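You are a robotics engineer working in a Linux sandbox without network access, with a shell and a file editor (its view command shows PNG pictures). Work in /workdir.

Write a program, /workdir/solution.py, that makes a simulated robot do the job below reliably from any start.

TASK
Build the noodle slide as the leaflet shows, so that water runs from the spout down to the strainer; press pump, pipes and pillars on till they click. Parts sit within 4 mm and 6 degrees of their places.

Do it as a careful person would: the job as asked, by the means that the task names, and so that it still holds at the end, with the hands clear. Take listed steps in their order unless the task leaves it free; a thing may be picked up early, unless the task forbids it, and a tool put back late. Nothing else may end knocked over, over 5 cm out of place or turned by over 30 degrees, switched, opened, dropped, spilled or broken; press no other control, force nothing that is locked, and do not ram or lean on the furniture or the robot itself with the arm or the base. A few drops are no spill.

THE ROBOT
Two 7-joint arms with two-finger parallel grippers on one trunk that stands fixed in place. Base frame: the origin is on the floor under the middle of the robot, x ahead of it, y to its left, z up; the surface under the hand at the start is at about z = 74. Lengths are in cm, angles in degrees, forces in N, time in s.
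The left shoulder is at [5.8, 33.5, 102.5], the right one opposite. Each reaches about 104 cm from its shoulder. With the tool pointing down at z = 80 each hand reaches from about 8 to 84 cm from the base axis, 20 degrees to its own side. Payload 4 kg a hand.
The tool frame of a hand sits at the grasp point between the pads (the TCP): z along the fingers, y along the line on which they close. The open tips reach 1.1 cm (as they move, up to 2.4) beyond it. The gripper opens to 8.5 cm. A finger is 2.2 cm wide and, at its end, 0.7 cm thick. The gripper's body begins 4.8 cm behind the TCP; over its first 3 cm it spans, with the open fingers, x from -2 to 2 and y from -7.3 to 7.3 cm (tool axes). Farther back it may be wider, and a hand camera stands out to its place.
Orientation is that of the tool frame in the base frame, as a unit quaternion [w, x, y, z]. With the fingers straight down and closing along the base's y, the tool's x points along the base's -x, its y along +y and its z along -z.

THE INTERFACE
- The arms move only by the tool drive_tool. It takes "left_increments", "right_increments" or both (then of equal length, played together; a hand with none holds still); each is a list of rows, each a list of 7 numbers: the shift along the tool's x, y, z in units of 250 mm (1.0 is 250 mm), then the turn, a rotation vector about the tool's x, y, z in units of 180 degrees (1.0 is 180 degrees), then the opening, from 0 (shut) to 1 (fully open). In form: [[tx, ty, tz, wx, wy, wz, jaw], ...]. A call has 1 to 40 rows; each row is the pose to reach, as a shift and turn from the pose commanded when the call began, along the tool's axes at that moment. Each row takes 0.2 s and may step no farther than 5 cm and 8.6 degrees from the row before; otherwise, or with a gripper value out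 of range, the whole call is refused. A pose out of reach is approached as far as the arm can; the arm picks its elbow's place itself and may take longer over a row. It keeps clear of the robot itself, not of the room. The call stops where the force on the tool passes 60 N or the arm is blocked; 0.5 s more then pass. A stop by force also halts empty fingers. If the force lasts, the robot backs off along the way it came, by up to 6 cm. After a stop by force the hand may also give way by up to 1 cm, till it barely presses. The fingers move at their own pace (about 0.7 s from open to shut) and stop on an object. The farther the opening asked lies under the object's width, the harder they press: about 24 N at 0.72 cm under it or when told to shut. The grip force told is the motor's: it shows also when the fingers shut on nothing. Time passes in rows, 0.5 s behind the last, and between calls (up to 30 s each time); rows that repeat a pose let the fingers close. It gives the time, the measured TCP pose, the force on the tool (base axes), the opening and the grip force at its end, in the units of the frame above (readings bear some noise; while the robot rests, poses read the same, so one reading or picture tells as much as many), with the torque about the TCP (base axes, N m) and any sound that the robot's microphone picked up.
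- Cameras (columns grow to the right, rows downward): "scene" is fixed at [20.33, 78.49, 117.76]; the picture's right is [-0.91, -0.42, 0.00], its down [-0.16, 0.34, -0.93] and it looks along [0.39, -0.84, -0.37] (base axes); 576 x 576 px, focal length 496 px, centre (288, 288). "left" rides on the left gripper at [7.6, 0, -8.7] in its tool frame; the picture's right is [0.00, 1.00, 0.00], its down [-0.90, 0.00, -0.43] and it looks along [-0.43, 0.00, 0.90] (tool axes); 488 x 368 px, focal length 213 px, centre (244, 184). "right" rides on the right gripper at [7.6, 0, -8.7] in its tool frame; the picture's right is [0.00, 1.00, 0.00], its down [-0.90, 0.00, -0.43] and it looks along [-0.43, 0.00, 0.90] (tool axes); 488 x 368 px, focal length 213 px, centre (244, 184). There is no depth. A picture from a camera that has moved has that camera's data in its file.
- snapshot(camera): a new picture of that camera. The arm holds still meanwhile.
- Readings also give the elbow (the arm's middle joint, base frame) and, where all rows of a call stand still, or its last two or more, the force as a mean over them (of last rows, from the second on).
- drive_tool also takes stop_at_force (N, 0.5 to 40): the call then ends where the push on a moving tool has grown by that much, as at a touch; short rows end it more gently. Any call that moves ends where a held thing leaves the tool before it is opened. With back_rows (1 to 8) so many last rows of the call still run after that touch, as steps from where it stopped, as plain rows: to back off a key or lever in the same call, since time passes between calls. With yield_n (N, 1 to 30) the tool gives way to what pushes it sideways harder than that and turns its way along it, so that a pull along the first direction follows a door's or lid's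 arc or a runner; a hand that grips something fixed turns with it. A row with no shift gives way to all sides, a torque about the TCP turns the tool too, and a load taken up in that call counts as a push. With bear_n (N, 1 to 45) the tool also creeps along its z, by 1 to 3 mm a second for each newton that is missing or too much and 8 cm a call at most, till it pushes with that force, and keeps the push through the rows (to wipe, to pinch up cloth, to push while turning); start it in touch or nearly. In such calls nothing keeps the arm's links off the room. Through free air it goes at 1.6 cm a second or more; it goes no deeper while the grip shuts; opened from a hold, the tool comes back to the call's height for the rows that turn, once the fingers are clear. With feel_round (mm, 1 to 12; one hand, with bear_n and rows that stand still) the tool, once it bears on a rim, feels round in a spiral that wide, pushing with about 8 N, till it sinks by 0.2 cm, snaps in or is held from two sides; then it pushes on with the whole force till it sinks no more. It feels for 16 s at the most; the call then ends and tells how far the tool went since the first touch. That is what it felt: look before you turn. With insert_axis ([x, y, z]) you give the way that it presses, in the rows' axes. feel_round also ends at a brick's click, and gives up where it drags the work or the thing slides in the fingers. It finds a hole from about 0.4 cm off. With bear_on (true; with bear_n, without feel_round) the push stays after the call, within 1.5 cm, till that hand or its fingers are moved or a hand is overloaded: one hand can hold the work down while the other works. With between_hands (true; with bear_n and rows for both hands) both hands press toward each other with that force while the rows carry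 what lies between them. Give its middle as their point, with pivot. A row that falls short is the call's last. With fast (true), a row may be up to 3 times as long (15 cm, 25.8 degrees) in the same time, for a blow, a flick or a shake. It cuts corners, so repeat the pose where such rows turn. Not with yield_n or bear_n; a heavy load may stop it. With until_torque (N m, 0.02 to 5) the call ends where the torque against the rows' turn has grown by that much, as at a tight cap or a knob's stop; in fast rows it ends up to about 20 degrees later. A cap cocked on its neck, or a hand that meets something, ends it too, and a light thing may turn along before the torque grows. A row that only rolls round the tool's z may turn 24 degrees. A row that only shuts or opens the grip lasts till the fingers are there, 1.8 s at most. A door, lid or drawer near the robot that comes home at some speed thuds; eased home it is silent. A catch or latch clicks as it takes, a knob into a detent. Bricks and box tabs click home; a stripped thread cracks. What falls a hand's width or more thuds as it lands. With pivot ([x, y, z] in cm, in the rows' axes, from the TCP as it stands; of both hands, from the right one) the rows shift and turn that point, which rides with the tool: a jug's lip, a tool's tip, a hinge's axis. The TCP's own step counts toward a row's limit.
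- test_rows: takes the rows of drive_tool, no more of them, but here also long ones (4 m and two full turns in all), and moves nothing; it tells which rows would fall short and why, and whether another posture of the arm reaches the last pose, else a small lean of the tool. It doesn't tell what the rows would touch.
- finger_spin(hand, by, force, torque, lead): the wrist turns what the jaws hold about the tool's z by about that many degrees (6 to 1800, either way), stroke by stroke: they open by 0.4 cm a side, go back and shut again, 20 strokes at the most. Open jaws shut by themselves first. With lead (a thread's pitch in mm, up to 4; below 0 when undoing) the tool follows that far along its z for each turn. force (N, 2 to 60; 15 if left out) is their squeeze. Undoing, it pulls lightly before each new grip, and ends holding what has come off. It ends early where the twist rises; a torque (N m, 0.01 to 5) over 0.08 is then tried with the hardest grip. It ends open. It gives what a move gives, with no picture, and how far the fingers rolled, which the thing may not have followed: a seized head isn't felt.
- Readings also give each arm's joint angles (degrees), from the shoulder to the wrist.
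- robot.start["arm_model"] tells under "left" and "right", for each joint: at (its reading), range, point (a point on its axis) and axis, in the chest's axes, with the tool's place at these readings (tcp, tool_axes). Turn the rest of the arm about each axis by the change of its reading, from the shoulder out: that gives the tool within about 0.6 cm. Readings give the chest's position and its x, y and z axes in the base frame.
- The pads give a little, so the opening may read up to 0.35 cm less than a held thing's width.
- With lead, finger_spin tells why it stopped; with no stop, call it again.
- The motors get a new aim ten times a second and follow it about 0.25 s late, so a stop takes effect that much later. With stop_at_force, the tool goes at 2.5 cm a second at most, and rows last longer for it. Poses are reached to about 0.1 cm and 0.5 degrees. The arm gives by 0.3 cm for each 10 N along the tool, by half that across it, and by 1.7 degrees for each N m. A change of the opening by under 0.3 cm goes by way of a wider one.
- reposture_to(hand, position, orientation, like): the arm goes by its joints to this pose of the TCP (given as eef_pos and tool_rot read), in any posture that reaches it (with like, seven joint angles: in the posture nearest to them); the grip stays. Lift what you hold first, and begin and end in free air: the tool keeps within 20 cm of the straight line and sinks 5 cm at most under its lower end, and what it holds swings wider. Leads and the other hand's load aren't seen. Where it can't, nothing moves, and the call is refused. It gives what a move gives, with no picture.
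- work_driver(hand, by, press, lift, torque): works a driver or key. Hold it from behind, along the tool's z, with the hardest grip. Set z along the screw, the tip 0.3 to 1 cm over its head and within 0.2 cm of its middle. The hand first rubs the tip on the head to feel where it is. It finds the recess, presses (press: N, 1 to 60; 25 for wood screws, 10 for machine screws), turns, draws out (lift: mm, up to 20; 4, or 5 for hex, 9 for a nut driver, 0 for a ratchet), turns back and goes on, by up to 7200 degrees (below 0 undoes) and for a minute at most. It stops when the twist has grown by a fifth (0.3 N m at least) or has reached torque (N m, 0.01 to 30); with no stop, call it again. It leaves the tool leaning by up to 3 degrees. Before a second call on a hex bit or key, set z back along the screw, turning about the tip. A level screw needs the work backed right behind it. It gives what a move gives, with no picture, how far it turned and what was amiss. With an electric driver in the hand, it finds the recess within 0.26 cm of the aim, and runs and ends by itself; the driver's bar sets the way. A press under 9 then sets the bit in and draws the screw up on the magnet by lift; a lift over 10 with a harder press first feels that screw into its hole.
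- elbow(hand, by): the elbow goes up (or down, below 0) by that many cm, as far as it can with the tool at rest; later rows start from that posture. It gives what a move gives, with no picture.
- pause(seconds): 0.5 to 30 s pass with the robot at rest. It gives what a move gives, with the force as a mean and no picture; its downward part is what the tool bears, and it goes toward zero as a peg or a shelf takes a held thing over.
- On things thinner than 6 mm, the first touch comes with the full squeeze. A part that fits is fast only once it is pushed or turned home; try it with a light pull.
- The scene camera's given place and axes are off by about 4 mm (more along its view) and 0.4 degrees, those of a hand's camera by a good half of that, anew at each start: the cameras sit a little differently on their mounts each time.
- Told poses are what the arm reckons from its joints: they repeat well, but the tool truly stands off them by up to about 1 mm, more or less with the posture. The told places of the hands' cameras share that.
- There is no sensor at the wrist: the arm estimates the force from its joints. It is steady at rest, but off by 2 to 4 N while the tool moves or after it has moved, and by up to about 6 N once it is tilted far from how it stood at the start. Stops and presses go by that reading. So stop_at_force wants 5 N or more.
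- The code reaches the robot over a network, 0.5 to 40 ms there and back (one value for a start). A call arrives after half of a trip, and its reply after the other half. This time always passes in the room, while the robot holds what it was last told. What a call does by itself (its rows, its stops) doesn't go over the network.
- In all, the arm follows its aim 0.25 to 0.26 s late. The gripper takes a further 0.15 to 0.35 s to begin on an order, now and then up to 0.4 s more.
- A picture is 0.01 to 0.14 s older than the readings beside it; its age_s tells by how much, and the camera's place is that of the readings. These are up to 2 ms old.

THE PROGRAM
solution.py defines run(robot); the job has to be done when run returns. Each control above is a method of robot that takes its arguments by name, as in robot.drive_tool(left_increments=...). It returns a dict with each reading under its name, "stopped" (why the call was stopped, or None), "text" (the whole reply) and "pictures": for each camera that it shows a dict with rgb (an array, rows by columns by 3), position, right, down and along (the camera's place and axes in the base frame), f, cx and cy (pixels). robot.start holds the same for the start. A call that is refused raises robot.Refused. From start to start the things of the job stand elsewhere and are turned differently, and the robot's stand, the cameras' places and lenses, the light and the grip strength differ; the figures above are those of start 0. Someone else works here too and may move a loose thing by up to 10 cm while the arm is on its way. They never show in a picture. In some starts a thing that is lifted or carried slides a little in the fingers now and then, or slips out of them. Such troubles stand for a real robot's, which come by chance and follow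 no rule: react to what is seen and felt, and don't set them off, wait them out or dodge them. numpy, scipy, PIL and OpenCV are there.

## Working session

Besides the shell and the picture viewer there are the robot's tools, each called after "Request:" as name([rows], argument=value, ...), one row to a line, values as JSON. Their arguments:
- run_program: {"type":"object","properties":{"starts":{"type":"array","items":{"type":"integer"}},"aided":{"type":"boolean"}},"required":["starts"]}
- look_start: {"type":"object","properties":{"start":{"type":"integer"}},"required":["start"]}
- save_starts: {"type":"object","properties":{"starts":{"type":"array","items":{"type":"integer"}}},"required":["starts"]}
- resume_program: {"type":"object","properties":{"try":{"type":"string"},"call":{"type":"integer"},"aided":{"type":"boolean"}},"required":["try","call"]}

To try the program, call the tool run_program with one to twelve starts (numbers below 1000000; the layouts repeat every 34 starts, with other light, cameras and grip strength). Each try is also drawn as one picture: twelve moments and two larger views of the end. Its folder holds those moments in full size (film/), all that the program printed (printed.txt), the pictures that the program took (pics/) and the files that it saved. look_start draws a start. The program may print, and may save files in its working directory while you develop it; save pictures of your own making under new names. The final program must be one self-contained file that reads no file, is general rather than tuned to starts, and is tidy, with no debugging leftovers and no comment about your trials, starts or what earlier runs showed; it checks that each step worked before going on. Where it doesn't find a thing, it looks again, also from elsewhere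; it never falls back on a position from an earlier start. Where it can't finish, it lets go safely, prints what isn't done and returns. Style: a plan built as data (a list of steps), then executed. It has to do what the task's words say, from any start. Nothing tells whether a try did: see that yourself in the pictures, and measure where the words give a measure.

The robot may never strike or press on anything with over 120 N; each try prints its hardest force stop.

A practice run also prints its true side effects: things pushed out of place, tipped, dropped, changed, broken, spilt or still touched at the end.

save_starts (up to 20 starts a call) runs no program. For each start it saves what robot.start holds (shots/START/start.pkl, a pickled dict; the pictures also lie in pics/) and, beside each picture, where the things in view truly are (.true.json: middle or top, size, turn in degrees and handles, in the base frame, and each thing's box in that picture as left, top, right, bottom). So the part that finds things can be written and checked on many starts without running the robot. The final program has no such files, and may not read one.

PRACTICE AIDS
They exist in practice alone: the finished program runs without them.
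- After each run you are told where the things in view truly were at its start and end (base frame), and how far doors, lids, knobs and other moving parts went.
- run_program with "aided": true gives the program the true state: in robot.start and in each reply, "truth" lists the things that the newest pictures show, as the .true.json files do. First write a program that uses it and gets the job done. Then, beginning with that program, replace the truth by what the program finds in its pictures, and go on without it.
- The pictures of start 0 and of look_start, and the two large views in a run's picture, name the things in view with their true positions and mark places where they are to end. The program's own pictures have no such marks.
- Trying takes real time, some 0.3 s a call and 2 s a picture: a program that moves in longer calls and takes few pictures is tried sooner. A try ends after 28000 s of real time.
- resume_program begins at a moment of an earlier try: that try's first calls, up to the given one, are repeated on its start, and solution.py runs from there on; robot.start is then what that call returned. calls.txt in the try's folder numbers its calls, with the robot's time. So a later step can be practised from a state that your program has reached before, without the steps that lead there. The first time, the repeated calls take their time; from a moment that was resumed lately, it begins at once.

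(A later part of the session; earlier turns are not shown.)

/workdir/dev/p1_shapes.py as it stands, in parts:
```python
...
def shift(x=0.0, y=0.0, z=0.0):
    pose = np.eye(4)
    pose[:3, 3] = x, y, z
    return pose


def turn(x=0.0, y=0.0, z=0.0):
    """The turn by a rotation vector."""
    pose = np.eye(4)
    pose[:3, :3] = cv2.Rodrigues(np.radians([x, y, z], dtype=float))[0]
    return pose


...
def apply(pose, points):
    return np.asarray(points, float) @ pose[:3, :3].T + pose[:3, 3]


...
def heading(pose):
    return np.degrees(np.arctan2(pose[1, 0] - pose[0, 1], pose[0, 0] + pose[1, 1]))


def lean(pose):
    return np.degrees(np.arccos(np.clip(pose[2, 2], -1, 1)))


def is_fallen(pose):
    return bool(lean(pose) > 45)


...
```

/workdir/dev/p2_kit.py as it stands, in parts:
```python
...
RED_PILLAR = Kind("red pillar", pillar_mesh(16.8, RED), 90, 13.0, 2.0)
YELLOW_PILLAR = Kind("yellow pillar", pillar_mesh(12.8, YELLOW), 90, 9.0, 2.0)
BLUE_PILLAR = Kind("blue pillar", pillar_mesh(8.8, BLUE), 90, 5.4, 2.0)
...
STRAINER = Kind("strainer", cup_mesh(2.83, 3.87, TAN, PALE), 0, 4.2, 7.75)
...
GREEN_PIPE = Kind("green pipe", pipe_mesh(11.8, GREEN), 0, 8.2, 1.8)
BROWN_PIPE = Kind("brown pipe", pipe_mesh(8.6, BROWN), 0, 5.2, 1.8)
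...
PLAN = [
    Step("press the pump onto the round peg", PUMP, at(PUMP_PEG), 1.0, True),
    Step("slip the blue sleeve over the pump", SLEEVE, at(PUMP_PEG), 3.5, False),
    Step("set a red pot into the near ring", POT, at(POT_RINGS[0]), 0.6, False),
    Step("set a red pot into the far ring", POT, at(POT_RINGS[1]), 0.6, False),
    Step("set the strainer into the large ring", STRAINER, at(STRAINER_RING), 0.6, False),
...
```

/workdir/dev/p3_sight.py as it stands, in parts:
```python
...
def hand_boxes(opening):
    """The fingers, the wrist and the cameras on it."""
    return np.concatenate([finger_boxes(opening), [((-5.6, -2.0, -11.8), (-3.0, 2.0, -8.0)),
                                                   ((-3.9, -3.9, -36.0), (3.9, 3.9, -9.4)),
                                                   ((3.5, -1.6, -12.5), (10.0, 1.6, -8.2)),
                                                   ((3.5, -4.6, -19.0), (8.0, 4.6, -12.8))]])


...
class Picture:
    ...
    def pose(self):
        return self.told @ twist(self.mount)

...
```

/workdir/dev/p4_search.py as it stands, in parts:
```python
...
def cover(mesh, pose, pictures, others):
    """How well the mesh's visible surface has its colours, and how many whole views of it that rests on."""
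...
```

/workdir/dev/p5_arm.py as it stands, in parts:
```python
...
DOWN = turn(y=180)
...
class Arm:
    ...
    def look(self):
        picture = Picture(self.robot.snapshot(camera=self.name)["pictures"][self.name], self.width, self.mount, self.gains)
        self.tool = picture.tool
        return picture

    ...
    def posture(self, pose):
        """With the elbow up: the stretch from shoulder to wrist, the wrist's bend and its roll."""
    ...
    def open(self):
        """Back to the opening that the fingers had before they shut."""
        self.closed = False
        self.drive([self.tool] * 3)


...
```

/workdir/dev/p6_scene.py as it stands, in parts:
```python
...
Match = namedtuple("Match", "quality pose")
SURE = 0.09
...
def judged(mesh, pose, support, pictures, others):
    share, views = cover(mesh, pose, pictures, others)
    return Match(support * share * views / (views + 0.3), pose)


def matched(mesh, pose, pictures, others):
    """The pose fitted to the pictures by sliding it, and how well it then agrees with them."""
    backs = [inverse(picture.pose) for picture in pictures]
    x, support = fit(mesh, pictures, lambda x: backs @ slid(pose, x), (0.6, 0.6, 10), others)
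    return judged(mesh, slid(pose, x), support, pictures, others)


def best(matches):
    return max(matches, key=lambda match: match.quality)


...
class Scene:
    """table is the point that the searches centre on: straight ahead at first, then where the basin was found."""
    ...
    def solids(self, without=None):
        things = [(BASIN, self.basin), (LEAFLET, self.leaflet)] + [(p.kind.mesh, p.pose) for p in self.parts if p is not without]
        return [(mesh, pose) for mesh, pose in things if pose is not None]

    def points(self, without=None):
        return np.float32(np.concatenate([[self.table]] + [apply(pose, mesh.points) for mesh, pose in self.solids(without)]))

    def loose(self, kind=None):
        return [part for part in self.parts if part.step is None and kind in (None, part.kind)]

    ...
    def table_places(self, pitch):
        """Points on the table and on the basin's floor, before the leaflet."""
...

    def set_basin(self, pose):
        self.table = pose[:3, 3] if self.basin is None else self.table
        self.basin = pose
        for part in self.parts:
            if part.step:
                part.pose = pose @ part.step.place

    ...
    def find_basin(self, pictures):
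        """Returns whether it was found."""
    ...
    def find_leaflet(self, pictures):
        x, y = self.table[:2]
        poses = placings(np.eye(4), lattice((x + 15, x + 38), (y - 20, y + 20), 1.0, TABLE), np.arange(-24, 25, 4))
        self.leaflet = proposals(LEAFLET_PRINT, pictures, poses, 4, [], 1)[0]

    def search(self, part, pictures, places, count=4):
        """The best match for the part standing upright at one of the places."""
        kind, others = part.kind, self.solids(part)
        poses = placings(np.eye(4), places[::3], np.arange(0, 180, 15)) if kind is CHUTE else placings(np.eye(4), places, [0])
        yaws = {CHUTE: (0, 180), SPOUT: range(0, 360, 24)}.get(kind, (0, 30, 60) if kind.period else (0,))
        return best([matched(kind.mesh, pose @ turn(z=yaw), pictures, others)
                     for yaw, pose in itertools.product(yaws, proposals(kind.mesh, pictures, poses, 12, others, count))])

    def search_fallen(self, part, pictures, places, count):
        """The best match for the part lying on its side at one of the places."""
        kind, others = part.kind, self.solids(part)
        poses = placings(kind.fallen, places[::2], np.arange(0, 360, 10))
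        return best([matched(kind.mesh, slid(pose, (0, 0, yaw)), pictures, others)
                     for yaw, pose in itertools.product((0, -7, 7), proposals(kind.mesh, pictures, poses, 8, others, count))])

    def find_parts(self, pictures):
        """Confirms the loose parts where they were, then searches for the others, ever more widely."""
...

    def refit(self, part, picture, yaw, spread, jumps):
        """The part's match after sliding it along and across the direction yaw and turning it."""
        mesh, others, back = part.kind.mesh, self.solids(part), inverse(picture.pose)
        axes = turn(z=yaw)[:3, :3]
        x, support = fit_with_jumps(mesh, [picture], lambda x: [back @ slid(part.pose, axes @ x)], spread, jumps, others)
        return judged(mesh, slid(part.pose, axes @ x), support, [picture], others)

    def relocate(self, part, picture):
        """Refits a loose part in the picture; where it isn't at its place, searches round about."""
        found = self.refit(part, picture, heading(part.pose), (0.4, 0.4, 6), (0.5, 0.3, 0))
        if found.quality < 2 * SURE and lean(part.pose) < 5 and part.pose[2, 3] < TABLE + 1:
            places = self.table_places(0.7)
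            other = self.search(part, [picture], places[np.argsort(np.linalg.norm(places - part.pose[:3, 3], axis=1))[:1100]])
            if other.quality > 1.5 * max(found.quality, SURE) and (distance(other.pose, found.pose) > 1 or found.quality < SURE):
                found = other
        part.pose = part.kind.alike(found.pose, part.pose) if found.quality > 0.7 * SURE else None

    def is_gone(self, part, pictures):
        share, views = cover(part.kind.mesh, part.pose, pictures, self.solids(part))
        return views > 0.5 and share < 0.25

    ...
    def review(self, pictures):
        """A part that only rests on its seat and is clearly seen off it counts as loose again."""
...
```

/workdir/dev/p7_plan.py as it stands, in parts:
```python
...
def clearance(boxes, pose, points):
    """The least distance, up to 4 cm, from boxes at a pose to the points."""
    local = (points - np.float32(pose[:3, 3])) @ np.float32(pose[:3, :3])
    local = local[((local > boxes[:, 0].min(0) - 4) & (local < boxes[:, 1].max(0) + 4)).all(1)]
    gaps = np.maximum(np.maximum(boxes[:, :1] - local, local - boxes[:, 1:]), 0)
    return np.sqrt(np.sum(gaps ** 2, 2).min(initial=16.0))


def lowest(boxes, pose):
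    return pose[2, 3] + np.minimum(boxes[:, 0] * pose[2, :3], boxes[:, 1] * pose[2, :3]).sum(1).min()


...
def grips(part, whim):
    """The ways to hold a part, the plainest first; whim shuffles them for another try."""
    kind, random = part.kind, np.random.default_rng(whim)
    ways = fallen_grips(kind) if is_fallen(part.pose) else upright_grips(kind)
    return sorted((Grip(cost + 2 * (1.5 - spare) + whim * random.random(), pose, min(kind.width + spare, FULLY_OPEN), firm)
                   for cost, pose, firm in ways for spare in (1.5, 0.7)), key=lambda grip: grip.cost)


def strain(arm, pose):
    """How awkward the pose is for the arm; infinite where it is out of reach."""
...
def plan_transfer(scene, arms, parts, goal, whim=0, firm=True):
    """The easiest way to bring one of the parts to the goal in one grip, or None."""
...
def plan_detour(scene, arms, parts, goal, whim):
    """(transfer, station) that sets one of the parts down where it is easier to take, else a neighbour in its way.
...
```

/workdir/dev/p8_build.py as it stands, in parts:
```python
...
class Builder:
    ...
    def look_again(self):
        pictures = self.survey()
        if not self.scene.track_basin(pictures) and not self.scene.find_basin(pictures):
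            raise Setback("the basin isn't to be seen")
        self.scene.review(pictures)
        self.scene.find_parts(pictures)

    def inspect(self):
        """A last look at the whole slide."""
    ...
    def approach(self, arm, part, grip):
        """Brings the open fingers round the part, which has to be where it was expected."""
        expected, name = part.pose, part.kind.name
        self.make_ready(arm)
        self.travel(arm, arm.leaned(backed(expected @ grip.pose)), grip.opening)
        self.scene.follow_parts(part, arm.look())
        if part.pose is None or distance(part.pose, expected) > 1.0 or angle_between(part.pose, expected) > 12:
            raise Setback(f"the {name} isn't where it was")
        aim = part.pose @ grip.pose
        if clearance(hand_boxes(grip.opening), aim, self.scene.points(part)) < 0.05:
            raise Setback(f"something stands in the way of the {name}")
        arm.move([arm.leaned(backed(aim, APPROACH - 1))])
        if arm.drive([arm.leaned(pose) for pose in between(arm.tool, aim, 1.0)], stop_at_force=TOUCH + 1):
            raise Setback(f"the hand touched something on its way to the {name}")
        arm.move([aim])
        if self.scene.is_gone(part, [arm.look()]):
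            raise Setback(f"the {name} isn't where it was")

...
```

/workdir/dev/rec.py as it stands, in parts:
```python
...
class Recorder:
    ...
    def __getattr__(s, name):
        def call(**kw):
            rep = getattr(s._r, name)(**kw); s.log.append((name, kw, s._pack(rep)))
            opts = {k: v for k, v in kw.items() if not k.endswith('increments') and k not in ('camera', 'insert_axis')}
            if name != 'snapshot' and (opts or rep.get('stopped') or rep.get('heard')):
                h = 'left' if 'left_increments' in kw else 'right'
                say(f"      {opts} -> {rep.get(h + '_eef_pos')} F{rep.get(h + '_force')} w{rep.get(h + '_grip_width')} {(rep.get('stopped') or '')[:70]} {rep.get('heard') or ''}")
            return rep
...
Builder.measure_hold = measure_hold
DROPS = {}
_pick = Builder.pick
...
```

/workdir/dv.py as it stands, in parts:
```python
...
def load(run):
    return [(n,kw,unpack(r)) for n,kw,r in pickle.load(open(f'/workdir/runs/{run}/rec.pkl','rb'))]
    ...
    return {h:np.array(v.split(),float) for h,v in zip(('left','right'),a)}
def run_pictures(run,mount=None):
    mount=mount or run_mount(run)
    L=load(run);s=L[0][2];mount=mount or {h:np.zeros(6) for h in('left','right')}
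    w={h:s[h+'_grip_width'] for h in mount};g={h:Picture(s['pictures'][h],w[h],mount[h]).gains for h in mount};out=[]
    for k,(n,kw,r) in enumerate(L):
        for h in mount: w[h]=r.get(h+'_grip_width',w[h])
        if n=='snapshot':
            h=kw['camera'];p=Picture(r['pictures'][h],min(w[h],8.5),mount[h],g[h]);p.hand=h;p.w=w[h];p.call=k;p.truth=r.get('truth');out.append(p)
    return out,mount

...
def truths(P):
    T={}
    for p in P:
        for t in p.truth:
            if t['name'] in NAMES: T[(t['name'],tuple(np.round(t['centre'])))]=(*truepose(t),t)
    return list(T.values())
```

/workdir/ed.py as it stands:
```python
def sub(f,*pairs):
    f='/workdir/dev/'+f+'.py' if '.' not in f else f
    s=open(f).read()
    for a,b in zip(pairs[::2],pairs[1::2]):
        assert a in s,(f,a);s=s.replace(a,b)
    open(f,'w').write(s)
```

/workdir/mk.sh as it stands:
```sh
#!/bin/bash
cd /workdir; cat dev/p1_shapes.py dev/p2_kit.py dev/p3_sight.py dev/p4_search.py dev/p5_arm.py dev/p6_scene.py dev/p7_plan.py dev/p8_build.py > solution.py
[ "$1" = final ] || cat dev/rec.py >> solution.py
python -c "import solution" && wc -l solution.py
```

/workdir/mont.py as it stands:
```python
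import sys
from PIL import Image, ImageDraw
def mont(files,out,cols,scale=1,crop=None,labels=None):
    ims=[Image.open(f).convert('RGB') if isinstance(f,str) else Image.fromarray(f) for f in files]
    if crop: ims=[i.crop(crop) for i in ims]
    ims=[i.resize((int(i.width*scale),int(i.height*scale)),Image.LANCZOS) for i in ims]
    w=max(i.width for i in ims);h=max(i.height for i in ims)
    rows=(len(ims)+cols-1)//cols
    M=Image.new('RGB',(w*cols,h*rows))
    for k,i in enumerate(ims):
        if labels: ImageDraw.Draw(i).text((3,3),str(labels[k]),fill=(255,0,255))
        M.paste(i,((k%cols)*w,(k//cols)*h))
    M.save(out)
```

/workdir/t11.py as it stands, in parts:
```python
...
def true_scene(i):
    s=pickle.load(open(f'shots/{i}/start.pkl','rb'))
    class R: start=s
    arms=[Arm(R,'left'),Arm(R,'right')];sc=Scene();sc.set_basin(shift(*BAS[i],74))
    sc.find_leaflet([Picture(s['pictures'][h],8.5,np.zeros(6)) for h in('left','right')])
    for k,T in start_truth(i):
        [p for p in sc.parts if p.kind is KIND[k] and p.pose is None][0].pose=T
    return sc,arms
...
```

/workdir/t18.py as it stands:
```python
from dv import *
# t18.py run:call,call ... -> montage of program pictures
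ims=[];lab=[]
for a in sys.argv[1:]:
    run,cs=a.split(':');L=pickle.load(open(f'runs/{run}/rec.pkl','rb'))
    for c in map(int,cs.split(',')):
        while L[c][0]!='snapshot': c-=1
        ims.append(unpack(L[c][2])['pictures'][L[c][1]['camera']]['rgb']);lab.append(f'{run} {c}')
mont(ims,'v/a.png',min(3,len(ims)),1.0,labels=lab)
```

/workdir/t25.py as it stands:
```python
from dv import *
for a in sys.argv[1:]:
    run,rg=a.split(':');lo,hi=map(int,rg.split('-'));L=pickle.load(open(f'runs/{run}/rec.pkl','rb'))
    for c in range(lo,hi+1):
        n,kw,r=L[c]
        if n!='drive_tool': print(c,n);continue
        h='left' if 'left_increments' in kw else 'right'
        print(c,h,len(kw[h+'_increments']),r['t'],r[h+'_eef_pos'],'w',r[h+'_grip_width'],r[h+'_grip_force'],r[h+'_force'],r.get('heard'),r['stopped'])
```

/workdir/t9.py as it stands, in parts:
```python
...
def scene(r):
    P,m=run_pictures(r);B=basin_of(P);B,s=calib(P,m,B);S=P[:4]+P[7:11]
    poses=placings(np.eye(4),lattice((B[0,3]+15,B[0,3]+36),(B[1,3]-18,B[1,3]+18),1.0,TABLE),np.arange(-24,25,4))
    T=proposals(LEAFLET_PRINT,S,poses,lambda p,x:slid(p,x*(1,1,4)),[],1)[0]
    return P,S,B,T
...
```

```bash
cd /workdir && cat > t31.py <<'E'
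from t11 import *
rng=np.random.default_rng(int(sys.argv[1]))
for i in map(int,sys.argv[2:]):
    sc,arms=true_scene(i);out=[];t=time.time()
    for st in PLAN:
        ps=[p for p in sc.loose(st.kind) if p.pose is not None]
        if not ps: continue
        p=ps[0]
        if st.kind in (GREEN_PIPE,BROWN_PIPE,RED_PILLAR,YELLOW_PILLAR,BLUE_PILLAR):
            pts=sc.points(p);m=p.kind.mesh
            for _ in range(50):
                F=turn(z=rng.uniform(0,360))@p.kind.fallen;F[:2,3]=p.pose[:2,3]+F[:2,2]*1.5
                if clearance(np.array([(m.low,m.high)]),F,pts)>0.05: break
            p.pose=F;d=p.kind.name[:5]+':'
            for _ in range(5):
                tr=plan_transfer(sc,arms,ps,sc.basin@st.place)
                if tr: break
                try: tr,stn=plan_detour(sc,arms,ps,sc.basin@st.place,0)
                except Setback: d+=f'FAIL{p.pose[:2,3].round()}{p.pose[:2,2].round(1)}';break
                d+=('L' if is_fallen(stn) else 'U' if tr.part is p else 'n')+f'{tr.cost:.0f} ';tr.part.pose=stn
            out.append(d)
        p.step=st;sc.set_basin(sc.basin)
    print(i,'|'.join(out),round(time.time()-t),flush=True)
E
(OMP_NUM_THREADS=1 timeout 500 python t31.py 1 0 1 2 3 4 5 6 7 > o1.txt 2>&1 &) ; OMP_NUM_THREADS=1 timeout 500 python t31.py 2 8 9 10 11 12 13 14 15; sleep 20; cat o1.txt
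```

```text
8 green:FAIL[ 62. -40.][-0.1  1. ]|blue :FAIL[ 75. -10.][-0.3  0.9]|yello:FAIL[ 79. -49.][ 0.4 -0.9]|red p:FAIL[ 39. -30.][0.8 0.5]|brown:FAIL[ 63. -34.][-0.8 -0.6] 1
9 green:FAIL[ 61. -23.][-0.1 -1. ]|blue :FAIL[ 73. -14.][0.4 0.9]|yello:FAIL[ 53. -27.][0.9 0.3]|red p:FAIL[ 75. -24.][-0.2  1. ]|brown:FAIL[ 62. -33.][-0.5 -0.8] 1
10 green:FAIL[ 62. -40.][-0.9 -0.4]|blue :FAIL[ 34. -26.][0.6 0.8]|yello:FAIL[ 51. -32.][-0.9  0.4]|red p:FAIL[ 62. -31.][-0.5 -0.9]|brown:FAIL[ 75. -38.][-0.9  0.5] 1
11 green:FAIL[ 55. -22.][-0.7 -0.7]|blue :FAIL[ 55. -35.][ 1.  -0.2]|yello:FAIL[69.  3.][-0.4 -0.9]|red p:FAIL[ 45. -14.][-0.8  0.6]|brown:FAIL[ 54. -40.][0.4 0.9] 1
12 green:FAIL[ 55. -46.][-0.6  0.8]|blue :FAIL[ 79. -41.][-1.  -0.1]|yello:FAIL[ 64. -34.][ 0.8 -0.6]|red p:FAIL[ 41. -48.][ 0.2 -1. ]|brown:FAIL[ 68. -26.][-0.4  0.9] 1
13 green:FAIL[ 57. -33.][ 0.9 -0.5]|blue :FAIL[ 47. -28.][-1.   0.2]|yello:FAIL[ 70. -10.][-0.3 -0.9]|red p:FAIL[ 53. -13.][0.8 0.6]|brown:FAIL[ 58. -38.][0.8 0.6] 1
14 green:FAIL[ 58. -37.][0.3 1. ]|blue :FAIL[ 70. -33.][ 0.7 -0.7]|yello:FAIL[ 43. -33.][-0.4 -0.9]|red p:FAIL[ 75. -25.][ 0.6 -0.8]|brown:FAIL[ 62. -47.][-0.6 -0.8] 1
15 green:FAIL[ 65. -31.][-0.8  0.6]|blue :FAIL[ 67. -38.][-1.  -0.1]|yello:FAIL[ 49. -23.][-0.8 -0.6]|red p:FAIL[ 57. -25.][ 0.6 -0.8]|brown:FAIL[ 76. -35.][-0.9  0.4] 1
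0 green:FAIL[ 50. -35.][-1.  -0.1]|blue :FAIL[ 76. -20.][ 0.9 -0.3]|yello:FAIL[ 68. -31.][0.6 0.8]|red p:FAIL[73. 16.][ 0.9 -0.3]|brown:FAIL[76. -5.][-0.4  0.9] 1
1 green:FAIL[ 56. -42.][-0.9  0.5]|blue :FAIL[ 48. -46.][ 0.5 -0.9]|yello:FAIL[ 67. -47.][-0.8  0.5]|red p:FAIL[ 64. -29.][-1.  -0.3]|brown:FAIL[ 66. -53.][1.  0.2] 1
2 green:FAIL[ 50. -32.][ 0. -1.]|blue :FAIL[ 66. -34.][-1.  -0.2]|yello:FAIL[ 54. -23.][-0.5  0.9]|red p:FAIL[ 74. -19.][ 0.2 -1. ]|brown:FAIL[ 62. -18.][-0.3  0.9] 1
3 green:FAIL[ 53. -35.][-1.   0.3]|blue :FAIL[ 70. -12.][0.7 0.7]|yello:FAIL[ 60. -32.][-0.8  0.6]|red p:FAIL[ 69. -23.][0.3 1. ]|brown:FAIL[ 60. -25.][-0.1  1. ] 1
4 green:FAIL[ 69. -41.][ 0. -1.]|blue :FAIL[ 67. -46.][-0.2  1. ]|yello:FAIL[ 65. -24.][-1.   0.1]|red p:FAIL[ 67. -31.][ 1.  -0.1]|brown:FAIL[ 65. -40.][ 1.  -0.2] 1
5 green:FAIL[ 58. -28.][-0.2 -1. ]|blue :FAIL[ 49. -37.][-1.  -0.3]|yello:FAIL[ 66. -21.][-0.2  1. ]|red p:FAIL[76. -2.][0.5 0.8]|brown:FAIL[ 70. -35.][ 1.  -0.2] 1
6 green:FAIL[ 56. -44.][-1.  -0.1]|blue :FAIL[ 41. -53.][0.7 0.7]|yello:FAIL[ 43. -39.][-0.7 -0.7]|red p:FAIL[ 51. -61.][ 0.2 -1. ]|brown:FAIL[ 70. -13.][-0.8 -0.6] 1
7 green:FAIL[ 62. -48.][ 0.9 -0.5]|blue :FAIL[ 82. -23.][1.  0.2]|yello:FAIL[ 45. -35.][-1.  -0.2]|red p:FAIL[ 85. -42.][-1.   0.3]|brown:FAIL[ 75. -52.][0.9 0.4] 1
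```

```bash
cd /workdir && cat > t32.py <<'E'
from t11 import *
sc,arms=true_scene(0);p=sc.loose(GREEN_PIPE)[0];p.pose=shift(50,-35,74)@turn(z=180)@p.kind.fallen
for g in grips(p,0)[:14]:
    T=p.pose@g.pose
    print(round(g.cost,1),round(lean(T@DOWN)),np.round(arms[1].posture(T)),strain(arms[1],T),round(lowest(hand_boxes(g.opening),T)-74,2))
E
python t32.py; sed -i 's/F\[:2,3\]=p.pose\[:2,3\]+F\[:2,2\]\*1.5/F[:2,3]=p.pose[:2,3]+F[:2,2]*1.5;F[2,3]+=74/' t31.py
```

```text
0.2 141 [ 56. 165. 174.] inf -29.94
0.2 45 [ 20.  76. 178.] inf -0.82
0.3 135 [ 53. 165. 171.] inf -27.66
0.3 51 [ 19.  95. 177.] inf -0.78
0.7 147 [ 59. 165. 176.] inf -31.89
0.7 39 [ 22.  58. 179.] inf -0.84
1.2 141 [ 57. 165. 173.] inf -30.33
1.2 45 [ 20.  76. 178.] inf -0.47
1.3 141 [ 57. 162. 176.] inf -29.83
1.3 45 [ 22.  69. 178.] inf -0.71
1.3 135 [ 54. 165. 171.] inf -28.01
1.3 51 [ 18.  96. 176.] inf -0.46
1.5 135 [ 54. 162. 174.] inf -27.55
1.5 51 [ 21.  86. 177.] inf -0.67
```

```bash
cd /workdir && (OMP_NUM_THREADS=1 timeout 500 python t31.py 1 0 1 2 3 4 5 6 7 > o1.txt 2>&1 &) ; OMP_NUM_THREADS=1 timeout 500 python t31.py 2 8 9 10 11 12 13 14 15; sleep 20; cat o1.txt
```

```text
8 green:n0 U5 |blue :FAIL[ 75. -10.][-0.3  0.9]|yello:FAIL[ 79. -49.][ 0.4 -0.9]|red p:FAIL[ 36. -32.][-0.8 -0.6]|brown:U4  5
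9 green:n1 U7 |blue :U5 |yello:U4 |red p:U4 |brown:U6  8
10 green:U5 |blue :U5 |yello:U6 |red p:L7 U6 |brown:U4  9
11 green:n0 U8 |blue :L7 U4 |yello:L10 U4 |red p:U4 |brown:L6 U4  31
12 green:n1 L6 U7 |blue :FAIL[ 80. -42.][-0.3 -0.9]|yello:L6 U7 |red p:U5 |brown:L7 U7  33
13 green:U5 |blue :U4 |yello:L7 U5 |red p:U4 |brown:L6 U4  25
14 green:U5 |blue :L6 U5 |yello:FAIL[ 42. -32.][-1.  0.]|red p:U6 |brown:L5 U4  22
15 green:L9 U7 |blue :L5 U4 |yello:U4 |red p:U4 |brown:FAIL[ 78. -36.][ 0.8 -0.6] 14
0 green:L8 U4 |blue :n1 n0 n0 n0 n0 |yello:L6 U4 |red p:n9 n8 FAIL[73. 16.][ 0.9 -0.3]|brown:L6 U5  35
1 green:L7 U5 |blue :U5 |yello:U6 |red p:U8 |brown:L7 U4  32
2 green:U5 |blue :U6 |yello:U5 |red p:n0 n0 n0 n0 n0 |brown:L6 U4  24
3 green:U4 |blue :n0 n2 FAIL[ 69. -11.][-0.2  1. ]|yello:L7 U6 |red p:U7 |brown:U5  9
4 green:L6 U6 |blue :n0 n0 n0 n0 n0 |yello:L6 U4 |red p:L5 U6 |brown:L6 U4  45
5 green:U5 |blue :U6 |yello:L6 U4 |red p:FAIL[76. -3.][1.  0.2]|brown:U5  8
```

```bash
cd /workdir && python - <<'E'
from ed import sub
sub('p7_plan','(42, 48, 54, 66, 78, 90)','(42, 48, 54, 66, 78, 90, 102, 114, 126)','''    heights = min(kind.height, 0.7 * kind.mesh.high[2]), 0.5 * kind.mesh.high[2]
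''','''    top = kind.mesh.high[2]
    heights = {min(kind.height, 0.7 * top), 0.5 * top, min(3.6, 0.5 * top)}
''','1.1 * np.cos(np.radians(pitch))','1.1 * abs(np.cos(np.radians(pitch)))','(heights[0] - height) / 2','(max(heights) - height) / 2')
E
(OMP_NUM_THREADS=1 timeout 400 python t31.py 1 0 1 2 3 4 5 6 7 > o1.txt 2>&1 &) ; OMP_NUM_THREADS=1 timeout 400 python t31.py 2 8 9 10 11 12 13 14 15; sleep 100; cat o1.txt
```

```text
8 green:L11 U6 |blue :FAIL[ 75. -10.][-0.3  0.9]|yello:L10 U5 |red p:L10 U8 |brown:U4  40
9 green:L8 U5 |blue :L10 U4 |yello:L11 U4 |red p:L10 U4 |brown:U6  44
10 green:U5 |blue :U5 |yello:U6 |red p:L7 U6 |brown:U4  13
11 green:L10 U7 |blue :L9 U5 |yello:L9 U5 |red p:U5 |brown:L6 U10  63
12 green:U5 |blue :FAIL[ 82. -40.][0.8 0.6]|yello:L6 U5 |red p:U5 |brown:L7 U5  32
13 green:U5 |blue :U4 |yello:U10 |red p:U4 |brown:L6 U10  36
14 green:U5 |blue :L6 U5 |yello:L8 U4 |red p:U6 |brown:U6  20
15 green:U13 |blue :U7 |yello:U4 |red p:U4 |brown:L9 U4  35
0 green:L8 U4 |blue :L8 U4 |yello:L6 U4 |red p:L12 U8 |brown:FAIL[76. -5.][-0.4  0.9] 42
1 green:L7 U5 |blue :U5 |yello:U6 |red p:U8 |brown:L10 U4  55
2 green:U7 |blue :U6 |yello:U5 |red p:L17 U6 |brown:U5  14
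3 green:U4 |blue :L13 U4 |yello:L6 U4 |red p:U5 |brown:U5  17
4 green:U5 |blue :L7 U4 |yello:L8 U4 |red p:U8 |brown:U6  18
5 green:L7 U7 |blue :L6 U4 |yello:L7 U4 |red p:U4 |brown:L8 U5  69
6 green:U8 |blue :U5 |yello:L7 U5 |red p:U5 |brown:L11 U5  34
7 green:U5 |blue :L9 U5 |yello:U4 |red p:n1 FAIL[ 87. -44.][ 0.6 -0.8]|brown:L8 U5  47
4 |blue :FAIL[ 81. -25.][ 0. -1.]|yello:U4 |red p:n1 FAIL[ 86. -44.][-0.4 -0.9]|brown:L6 U4  30
```

```bash
cd /workdir && ./mk.sh
```

```text
1515 solution.py
```

Request:
run_program(starts=[3], aided=true)

```text
start 3: the program ran to its end; ended at 764 s after 500 calls; force stops 0; side effects: none; picture: runs/017_start3/film.png
truly, at the start (base frame, cm): green chute middle [40.5, 28.6, 76.4], turned -86.0 degrees; green chute middle [47.7, 41.3, 76.4], turned -93.0 degrees; green chute middle [54.6, 29.0, 76.4], turned -92.0 degrees; green chute middle [73.6, 33.3, 76.4], turned 18.0 degrees; blue filter sleeve middle [33.2, -15.5, 75.4], turned -73.0 degrees; water spout middle [34.1, 20.6, 75.6], turned 88.0 degrees; noodle strainer middle [48.5, -20.4, 76.0], turned -77.0 degrees; red relish pot middle [41.3, -30.7, 76.0], turned -98.0 degrees; red relish pot middle [39.7, -39.8, 76.0], turned -133.0 degrees; red pillar middle [68.1, -24.4, 82.4], turned -140.0 degrees; yellow pillar middle [61.2, -33.1, 80.4], turned -55.0 degrees; blue pillar middle [69.5, -12.9, 78.4], turned 23.0 degrees; white pillar middle [68.4, -30.2, 76.4], turned 86.0 degrees; little white pump middle [49.8, -32.7, 76.4], turned -174.0 degrees; long green pipe middle [54.9, -35.6, 79.9], turned -90.0 degrees; short brown pipe middle [59.9, -26.1, 78.3], turned 60.0 degrees
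truly, at the end (base frame, cm): green chute middle [43.1, 3.7, 92.4], turned -90.0 degrees; green chute middle [53.3, 10.5, 80.4], turned 180.0 degrees; green chute middle [60.1, 0.3, 84.4], turned 90.0 degrees; green chute middle [49.8, -6.5, 88.4], turned 1.0 degrees; blue filter sleeve middle [47.0, 6.4, 76.0], turned 17.0 degrees; water spout middle [45.4, 8.1, 97.2], turned 136.0 degrees; noodle strainer middle [42.4, 11.6, 76.6], turned -64.0 degrees; red relish pot middle [49.4, -0.6, 76.6], turned -44.0 degrees; red relish pot middle [55.0, 1.6, 76.6], turned -93.0 degrees; red pillar middle [43.0, 3.6, 83.0], turned -180.0 degrees; yellow pillar middle [49.9, -6.5, 81.0], turned -90.0 degrees; blue pillar middle [60.0, 0.4, 79.0], turned 0.0 degrees; white pillar middle [53.2, 10.5, 77.0], turned 180.0 degrees; little white pump middle [47.0, 6.5, 77.0], turned -117.0 degrees; long green pipe middle [47.0, 6.5, 83.9], turned -42.0 degrees; short brown pipe middle [47.0, 6.5, 92.7], turned 45.0 degrees
set the strainer into the large ring: the fingers missed the strainer
```

```bash
cd /workdir && python chk.py 017; grep -n "unwind" runs/017_start3/trace.txt | cut -c1-120; awk '/attempt.*strainer/{f=1} f' runs/017_start3/trace.txt | head -12 | cut -c1-170; grep "misfit" runs/017_start3/trace.txt | tail -8 | cut -c1-120
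```

```text
017_start3 OK worst 0.11cm 1.1deg basin yaw -0.1 feels 2 minq 0.17
     slide 284 [-0.01 -0.    0.4  -0.13  0.   -0.02] 0.56
     slide 343 [ 0.1  -0.07  0.36  0.01  3.89  0.37] 0.51
     [135]    !! attempt the fingers missed the strainer
     [194]     plan_detour -> (T(0.1 right red pillar <[ 68.19 -24.47  74.  ] yaw41.7 lean0.0> tilt0 o3.5 [ 0.  0. 13.] 180 180) <[ 46.26 -24.36  74.  ] yaw0.0 lean0.0>)  
219:[414]     unwind ->  [-29.3   6.4   4.2  93.4  -0.6  80.6   8.6] 
[125] attempt  set the strainer into the large ring 0
[125] pick  T(4.5 left strainer <[ 48.74 -20.29  74.  ] yaw2.3 lean0.0> tilt0 o8.5 [0.  0.  4.2] 120 135)
[130]     relocate ->  strainer<[ 48.53 -20.43  74.  ] yaw122.3 lean0.0> 
[132]       {'stop_at_force': 9.0} -> [48.5, -20.42, 78.06] F[0.0, 1.2, 0.8] w8.51  
[135]    !! pick the fingers missed the strainer
[135]    !! fit_part the fingers missed the strainer
[135]    !! attempt the fingers missed the strainer
[137] look_again 
[155]     track_basin -> True <[51.64  1.92 74.  ] yaw-0.2 lean0.0> 
[155]     misfit -> ((0.44 <[49.5  -0.64 74.64] yaw-0.2 lean1.2>) 0.26)  
[155]     misfit -> ((0.44 <[55.07  1.5  74.8 ] yaw-0.2 lean1.0>) 0.26)  
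[155]     find_parts ->  chute:[73.8 33.2] chute:[47.8 41.1] chute:[54.8 28.8] chute:[40.7 28.4] red pillar:[ 68.2 -24.5] yellow pillar:[ 61.3 -33.2] blue pillar:[ 69.6 -
[499]     misfit -> ((0.32 <[49.97 -6.51 86.05] yaw0.6 lean0.4>) 0.20)  
[499]     misfit -> ((0.32 <[53.29 10.32 78.03] yaw179.7 lean0.7>) 0.29)  
[499]     misfit -> ((0.27 <[60.03  0.27 81.99] yaw90.2 lean0.4>) 0.17)  
[499]     misfit -> ((0.41 <[43.09  3.61 90.02] yaw-90.0 lean0.2>) 0.12)  
[499]     misfit -> ((0.32 <[49.5  -0.66 74.76] yaw-0.3 lean0.4>) 0.20)  
[499]     misfit -> ((0.19 <[55.1   1.48 74.74] yaw-0.3 lean0.1>) 0.18)  
[499]     misfit -> ((0.45 <[47.2   6.45 95.61] yaw136.1 lean0.4>) 0.32)  
[499]     misfit -> ((0.35 <[42.58 11.52 74.7 ] yaw-0.3 lean0.5>) 0.15)  
```

```bash
cd /workdir && python t25.py 017_start3:131-137; python t18.py 017_start3:130,134,145; python - <<'E'
from dv import *
L=pickle.load(open('runs/017_start3/rec.pkl','rb'))
for c in (130,134,139,141,143,145,147,149,151,153,155):
    print(c,[(t['centre'],t['tilt']) for t in L[c][2].get('truth') or [] if 'strainer' in t['name']])
E
```

```text
131 left 1 207.4 [48.53, -20.41, 84.1] w 8.51 0.1 [1.0, 0.4, 0.6] None None
132 left 6 210.3 [48.5, -20.42, 78.06] w 8.51 0.1 [0.0, 1.2, 0.8] None None
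133 left 1 211.0 [48.55, -20.5, 78.3] w 8.51 0.0 [0.1, 1.4, -0.3] None None
134 snapshot
135 left 3 213.1 [48.55, -20.5, 78.28] w 0.0 19.8 [0.2, 1.2, -0.3] None None
136 left 3 215.2 [48.56, -20.5, 78.28] w 8.51 0.1 [0.0, 0.8, -0.5] None None
137 left 5 216.8 [48.55, -20.4, 85.36] w 8.51 0.0 [1.1, 0.7, -0.1] None None
130 [([48.5, -20.4, 76.0], 0)]
134 [([41.4, -17.8, 76.0], 0)]
139 [([41.4, -17.8, 76.0], 0)]
141 [([41.4, -17.8, 76.0], 0)]
143 [([41.4, -17.8, 76.0], 0)]
145 [([41.4, -17.8, 76.0], 0)]
147 [([41.4, -17.8, 76.0], 0)]
149 [([41.4, -17.8, 76.0], 0)]
151 [([41.4, -17.8, 76.0], 0)]
153 [([41.4, -17.8, 76.0], 0)]
155 [([41.4, -17.8, 76.0], 0)]
```

View /workdir/v/a.png

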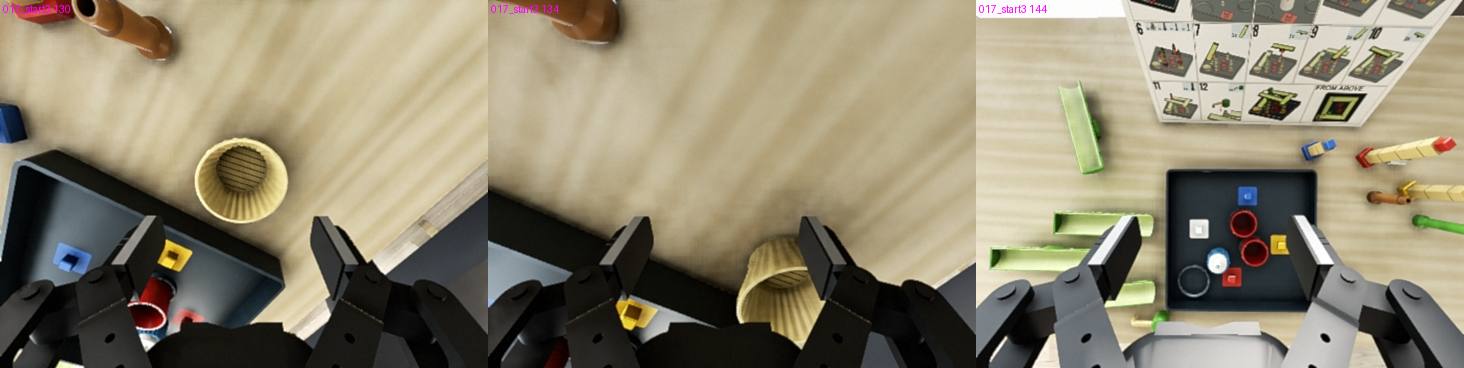

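```bash
cd /workdir && python - <<'E'
from dv import *
P,m=run_pictures('017_start3');p=[p for p in P if p.call==134][0];sc=Scene();pt=sc.loose(STRAINER)[0];pt.pose=shift(48.53,-20.43,74)
print(sc.refit(pt,p,0,(0.4,0.4,6),(0.5,0.3,0)).quality, matched(pt.kind.mesh,pt.pose,[p],[]).quality,cover(pt.kind.mesh,pt.pose,[p],[]))
E
python - <<'E'
from ed import sub
sub('p8_build','''        if self.scene.is_gone(part, [arm.look()]):
''','''        if self.scene.refit(part, arm.look(), heading(expected), (0.2, 0.2, 3), (0.25, 0.25, 0)).quality < 0.35 * SURE:
''')
sub('dev/rec.py','DROPS = {}',"DROPS = {'green pipe': [(2.5, 25)], 'blue pillar': [(2.5, 38)], 'red pillar': [(2.5, 20)], 'brown pipe': [(2.5, 30)], 'chute': [(4, 0), (6, 0)], 'pump': [(4, 0)], 'red pot': [(5, 0)], 'spout': [(5, 0)]}")
E
./mk.sh
```

```text
0.010786268951299941 0.010977855905903425 (np.float64(0.36878862799100975), np.float64(0.9931630694845961))
1515 solution.py
```

Request:
run_program(starts=[10], aided=true)

```text
start 10: the program ran to its end; ended at 654 s after 444 calls; force stops 0; side effects: none; picture: runs/018_start10/film.png
truly, at the start (base frame, cm): green chute middle [39.1, 34.7, 76.4], turned 113.0 degrees; green chute middle [49.8, 26.0, 76.4], turned 90.0 degrees; green chute middle [57.2, 28.2, 76.4], turned -84.0 degrees; green chute middle [71.8, 34.3, 76.4], turned -30.0 degrees; blue filter sleeve middle [37.3, -46.7, 75.4], turned -114.0 degrees; water spout middle [30.9, 1.0, 75.6], turned 157.0 degrees; noodle strainer middle [48.7, -24.1, 76.0], turned 166.0 degrees; red relish pot middle [58.2, -49.9, 76.0], turned -157.0 degrees; red relish pot middle [37.1, -38.4, 76.0], turned -49.0 degrees; red pillar middle [62.4, -30.1, 82.4], turned -60.0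 degrees; yellow pillar middle [52.3, -32.6, 80.4], turned 18.0 degrees; blue pillar middle [33.1, -26.9, 78.4], turned -53.0 degrees; white pillar middle [70.7, -34.6, 76.4], turned -7.0 degrees; little white pump middle [31.9, -7.3, 76.4], turned -101.0 degrees; long green pipe middle [63.1, -39.1, 79.9], turned -122.0 degrees; short brown pipe middle [75.9, -39.1, 78.3], turned 15.0 degrees
truly, at the end (base frame, cm): green chute middle [39.1, 34.7, 76.4], turned 113.0 degrees; green chute middle [49.8, 26.0, 76.4], turned 90.0 degrees; green chute middle [57.2, 28.2, 76.4], turned -84.0 degrees; green chute middle [71.8, 34.3, 76.4], turned -30.0 degrees; blue filter sleeve middle [47.0, 1.5, 76.0], turned -103.0 degrees; water spout middle [30.9, 1.0, 75.6], turned 157.0 degrees; noodle strainer middle [48.7, -24.1, 76.0], turned 166.0 degrees; red relish pot middle [56.2, -57.3, 76.3], turned 158.0 degrees; red relish pot middle [37.1, -38.4, 76.0], turned -49.0 degrees; red pillar middle [62.4, -30.1, 82.4], turned -60.0 degrees; yellow pillar middle [52.3, -32.6, 80.4], turned 18.0 degrees; blue pillar middle [33.1, -26.9, 78.4], turned -53.0 degrees; white pillar middle [70.7, -34.6, 76.4], turned -7.0 degrees; little white pump middle [47.0, 1.5, 77.0], turned -71.0 degrees; long green pipe middle [63.1, -39.1, 79.9], turned -122.0 degrees; short brown pipe middle [75.9, -39.1, 78.3], turned 15.0 degrees
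press the pump onto the round peg: the pump slipped out of the fingers
set a red pot into the near ring: the red pot slipped out of the fingers
set a red pot into the near ring: the fingers missed the red pot
set a red pot into the near ring: the red pot isn't where it was
set a red pot into the near ring: the fingers missed the red pot
set a red pot into the near ring: the red pot isn't where it was
set a red pot into the near ring: the fingers missed the red pot
set a red pot into the near ring: the fingers missed the red pot
set a red pot into the near ring: the fingers missed the red pot
set a red pot into the near ring: the fingers missed the red pot
set a red pot into the near ring: the fingers missed the red pot
set a red pot into the near ring: the red pot isn't where it was
set a red pot into the near ring: the fingers missed the red pot
not done: set a red pot into the near ring
not done: set a red pot into the far ring
not done: set the strainer into the large ring
not done: press the green pipe onto the pump
not done: press the white pillar onto the white peg
not done: press the blue pillar onto the blue peg
not done: press the yellow pillar onto the yellow peg
not done: press the red pillar onto the red peg
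not done: set a chute on the white pillar
not done: set a chute on the blue pillar
not done: set a chute on the yellow pillar
not done: set a chute on the red pillar
not done: press the brown pipe onto the green pipe
not done: set the spout on the brown pipe, over the top chute
```

```bash
cd /workdir && awk '/TEST DROP red pot/{f=1} f' runs/018_start10/trace.txt | grep -v "track_b\|find_parts\|fit_part\|!! pick\|look_again" | head -24 | cut -c1-190; python - <<'E'
from dv import *
L=pickle.load(open('runs/018_start10/rec.pkl','rb'));last=None
for c,(n,kw,r) in enumerate(L):
    v=[(t['centre'],t['tilt'],t['yaw']) for t in r.get('truth') or [] if 'pot' in t['name'] and t['centre'][0]>45]
    if v and v!=last: print(c,v);last=v
print([c for c,(n,kw,r) in enumerate(L) if n=='snapshot' and 115<c<175])
E
```

```text
[130] TEST DROP red pot 5 0
[134]    !! seat the red pot slipped out of the fingers
[134]    !! attempt the red pot slipped out of the fingers
[154] attempt  set a red pot into the near ring 0
[154] pick  T(0.4 right red pot <[ 56.77 -54.74  74.  ] yaw-12.8 lean0.0> tilt0 o6.5 [0.  0.  3.5] 165 240)
[157]     relocate ->  red pot<[ 56.93 -54.6   74.  ] yaw152.2 lean0.0> 
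[159]       {'stop_at_force': 9.0} -> [56.92, -54.62, 77.54] F[-0.5, -1.2, 0.5] w6.52  
[162]    !! attempt the fingers missed the red pot
[183] attempt  set a red pot into the near ring 1
[183] pick  T(0.5 right red pot <[ 57.2  -55.07  74.  ] yaw148.5 lean0.0> tilt0 o6.5 [0.  0.  3.5] 15 240)
[186]     relocate ->  red potNone 
[186]    !! attempt the red pot isn't where it was
[205] attempt  set a red pot into the near ring 1
[205] pick  T(0.5 right red pot <[ 57.29 -55.33  74.  ] yaw-11.5 lean0.0> tilt0 o6.5 [0.  0.  3.5] 165 240)
[207]       {'hand': 'right', 'position': [35.98, -52.0, 108.0], 'orientation': [-0.0030004891195929903, 0.9761591269075861, -0.2170353796505596, 0.0], 'like': [-32, 7, 0, 94, 0, 80, 6]} -> 
[207]     unwind ->  [-30.6   6.    2.7  93.8  -0.8  80.2   8.3] 
[210]     relocate ->  red pot<[ 57.34 -55.27  74.  ] yaw153.5 lean0.0> 
[212]       {'stop_at_force': 9.0} -> [57.32, -55.25, 77.47] F[-1.2, 0.8, 0.9] w6.48  
[215]    !! attempt the fingers missed the red pot
[229]       {'hand': 'left', 'position': [36.05, 52.08, 107.91], 'orientation': [0.003001139148501315, 0.9763706029790944, 0.21608201869209467, 0.0], 'like': [-32, 7, 0, 94, 0, 80, 6]} -> [3
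[229]     unwind ->  [-29.3   6.6   4.1  93.4  -0.9  80.5   8.6] 
[237] attempt  set a red pot into the near ring 2
[237] pick  T(1.8 right red pot <[ 57.08 -55.69  74.  ] yaw148.5 lean0.0> tilt6 o6.5 [0.  0.  3.5] 15 240)
[240]     relocate ->  red potNone 
0 [([58.2, -49.9, 76.0], 0, -157.0)]
128 [([58.3, -50.0, 76.0], 0, -157.0)]
130 [([58.2, -50.0, 80.9], 0, -157.0)]
131 [([56.7, -54.3, 76.3], 86, 165.0)]
162 [([56.3, -54.5, 76.3], 86, 157.0)]
163 [([57.4, -55.1, 76.3], 86, 156.0)]
215 [([57.1, -55.4, 76.3], 86, 155.0)]
268 [([56.9, -55.6, 76.3], 86, 152.0)]
297 [([56.7, -55.9, 76.3], 86, 151.0)]
327 [([56.6, -56.2, 76.3], 86, 152.0)]
358 [([56.3, -56.6, 76.3], 85, 150.0)]
359 [([56.3, -56.6, 76.3], 86, 150.0)]
387 [([56.5, -57.0, 76.3], 86, 160.0)]
388 [([56.4, -57.0, 76.3], 86, 160.0)]
440 [([56.2, -57.3, 76.3], 86, 158.0)]
[119, 123, 127, 129, 139, 141, 143, 145, 148, 150, 152, 154, 157, 161, 168, 170, 172, 174]
```

```bash
cd /workdir && cat > t33.py <<'E'
from dv import *
np.set_printoptions(precision=2,suppress=True,linewidth=200)
def near(sc,p,n):
    pl=sc.table_places(0.7);return pl[np.argsort(np.linalg.norm(pl-apply(p.pose,p.kind.mesh.middle),axis=1))[:n]]
R={}
for run,last in [('018_start10',154),('018_start10',183),('018_start10',237)]+[(f'016_start{i}',20) for i in (11,12,13,14,16,17,18,19,34,35)]:
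    P,m=run_pictures(run);S=[p for p in P if p.call<=last][-8:];T=truths(S);sc=Scene();sc.find_basin(P[:8]);sc.find_leaflet(S);t=time.time()
    for a,b,tt in T:
        c=[p for p in sc.parts if p.kind is KIND[a] and p.pose is None]
        if c: c[0].pose=b;c[0].t=tt
    for p in sc.parts:
        if p.pose is None or p.kind.fallen is None or p.pose[2,3]>74.4 or (last>20 and p.t['tilt']<45): continue
        pl=near(sc,p,300);u=sc.search(p,S,pl,2);f=sc.search_fallen(p,S,pl,2)
        if p.t['tilt']>45: print(run,last,u.quality,f.quality,apply(f.pose,p.kind.mesh.middle),p.t['centre'],f.pose[:3,2])
        else: R.setdefault(p.kind.name,[]).append((u.quality,f.quality,f.quality/u.quality))
print(time.time()-t)
for k,v in R.items(): v=np.array(v);print(k,v.min(0),v.max(0))
E
OMP_NUM_THREADS=1 timeout 570 python t33.py
```

```text
bash:  4845 Killed                     OMP_NUM_THREADS=1 timeout 570 python t33.py
```

```bash
cd /workdir && free -m | head -2; python - <<'E'
from ed import sub
sub('dv.py','def run_pictures(run,mount=None):','def run_pictures(run,mount=None,keep=lambda k:True):',"        if n=='snapshot':\n","        if n=='snapshot' and keep(k):\n")
sub('t33.py','P,m=run_pictures(run);','P,m=run_pictures(run,keep=lambda k:k<=21 or last-22<k<=last);')
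sub('t33.py',"range","range") if False else None
E
OMP_NUM_THREADS=1 timeout 570 python t33.py
```

```text
               total        used        free      shared  buff/cache   available
Mem:            3984         247        3839          13          43        3737
018_start10 154 0.2023321083594653 0.5726410091103187 [ 56.72 -54.44  76.33] [56.7, -54.3, 76.3] [-0.35 -0.93  0.07]
018_start10 183 0.21104670044430382 0.6258148935945521 [ 57.46 -55.02  76.33] [57.4, -55.1, 76.3] [-0.41 -0.91  0.07]
018_start10 237 0.20491139715784815 0.5692550819140236 [ 57.19 -55.53  76.33] [57.1, -55.4, 76.3] [-0.43 -0.9   0.07]
6.770179271697998
red pot [0.3  0.25 0.63] [0.45 0.4  1.24]
red pillar [0.27 0.03 0.1 ] [0.36 0.09 0.26]
yellow pillar [0.28 0.08 0.21] [0.42 0.15 0.54]
blue sleeve [0.18 0.11 0.4 ] [0.37 0.22 0.71]
blue pillar [0.15 0.03 0.11] [0.34 0.07 0.25]
brown pipe [0.35 0.07 0.14] [0.53 0.17 0.38]
green pipe [0.38 0.04 0.1 ] [0.53 0.15 0.36]
strainer [0.34 0.08 0.21] [0.42 0.26 0.64]
pump [0.21 0.16 0.59] [0.31 0.29 1.11]
white pillar [0.14 0.05 0.28] [0.23 0.11 0.57]
```

```bash
cd /workdir && python - <<'E'
from ed import sub
sub('p6_scene','''    share, views = cover(mesh, pose, pictures, others)
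    return Match(support * share * views / (views + 0.3), pose)
''','''    """The pose with its quality; that a part lies on its side needs more proof than that it stands."""
    share, views = cover(mesh, pose, pictures, others)
    return Match(support * share * views / (views + 0.3) / (1.6 if is_fallen(pose) else 1), pose)
''','''    def set_basin(''','''    def places_round(self, part, count):
        places = self.table_places(0.7)
        return places[np.argsort(np.linalg.norm(places - apply(part.pose, part.kind.mesh.middle), axis=1))[:count]]

    def set_basin(''','''            places = self.table_places(0.7)
            other = self.search(part, [picture], places[np.argsort(np.linalg.norm(places - part.pose[:3, 3], axis=1))[:1100]])
''','''            other = self.search(part, [picture], self.places_round(part, 1100))
''','''    def refit(''','''    def find_toppled(self, pictures):
        """Tells standing from lying for the loose parts that look much the same either way."""
        for part in self.loose():
            if part.pose is not None and part.kind.fallen is not None:
                places = self.places_round(part, 300)
                part.pose = best([matched(part.kind.mesh, part.pose, pictures, self.solids(part)),
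                                  self.search(part, pictures, places, 2), self.search_fallen(part, pictures, places, 2)]).pose

    def refit(''')
sub('p8_build','''        self.scene.review(pictures)
        self.scene.find_parts(pictures)
''','''        self.scene.review(pictures)
        self.scene.find_parts(pictures)
        self.scene.find_toppled(pictures)
''')
sub('dev/rec.py',"if name != 'snapshot' and","if name == 'drive_tool' and")
E
./mk.sh
```

```text
1528 solution.py
```

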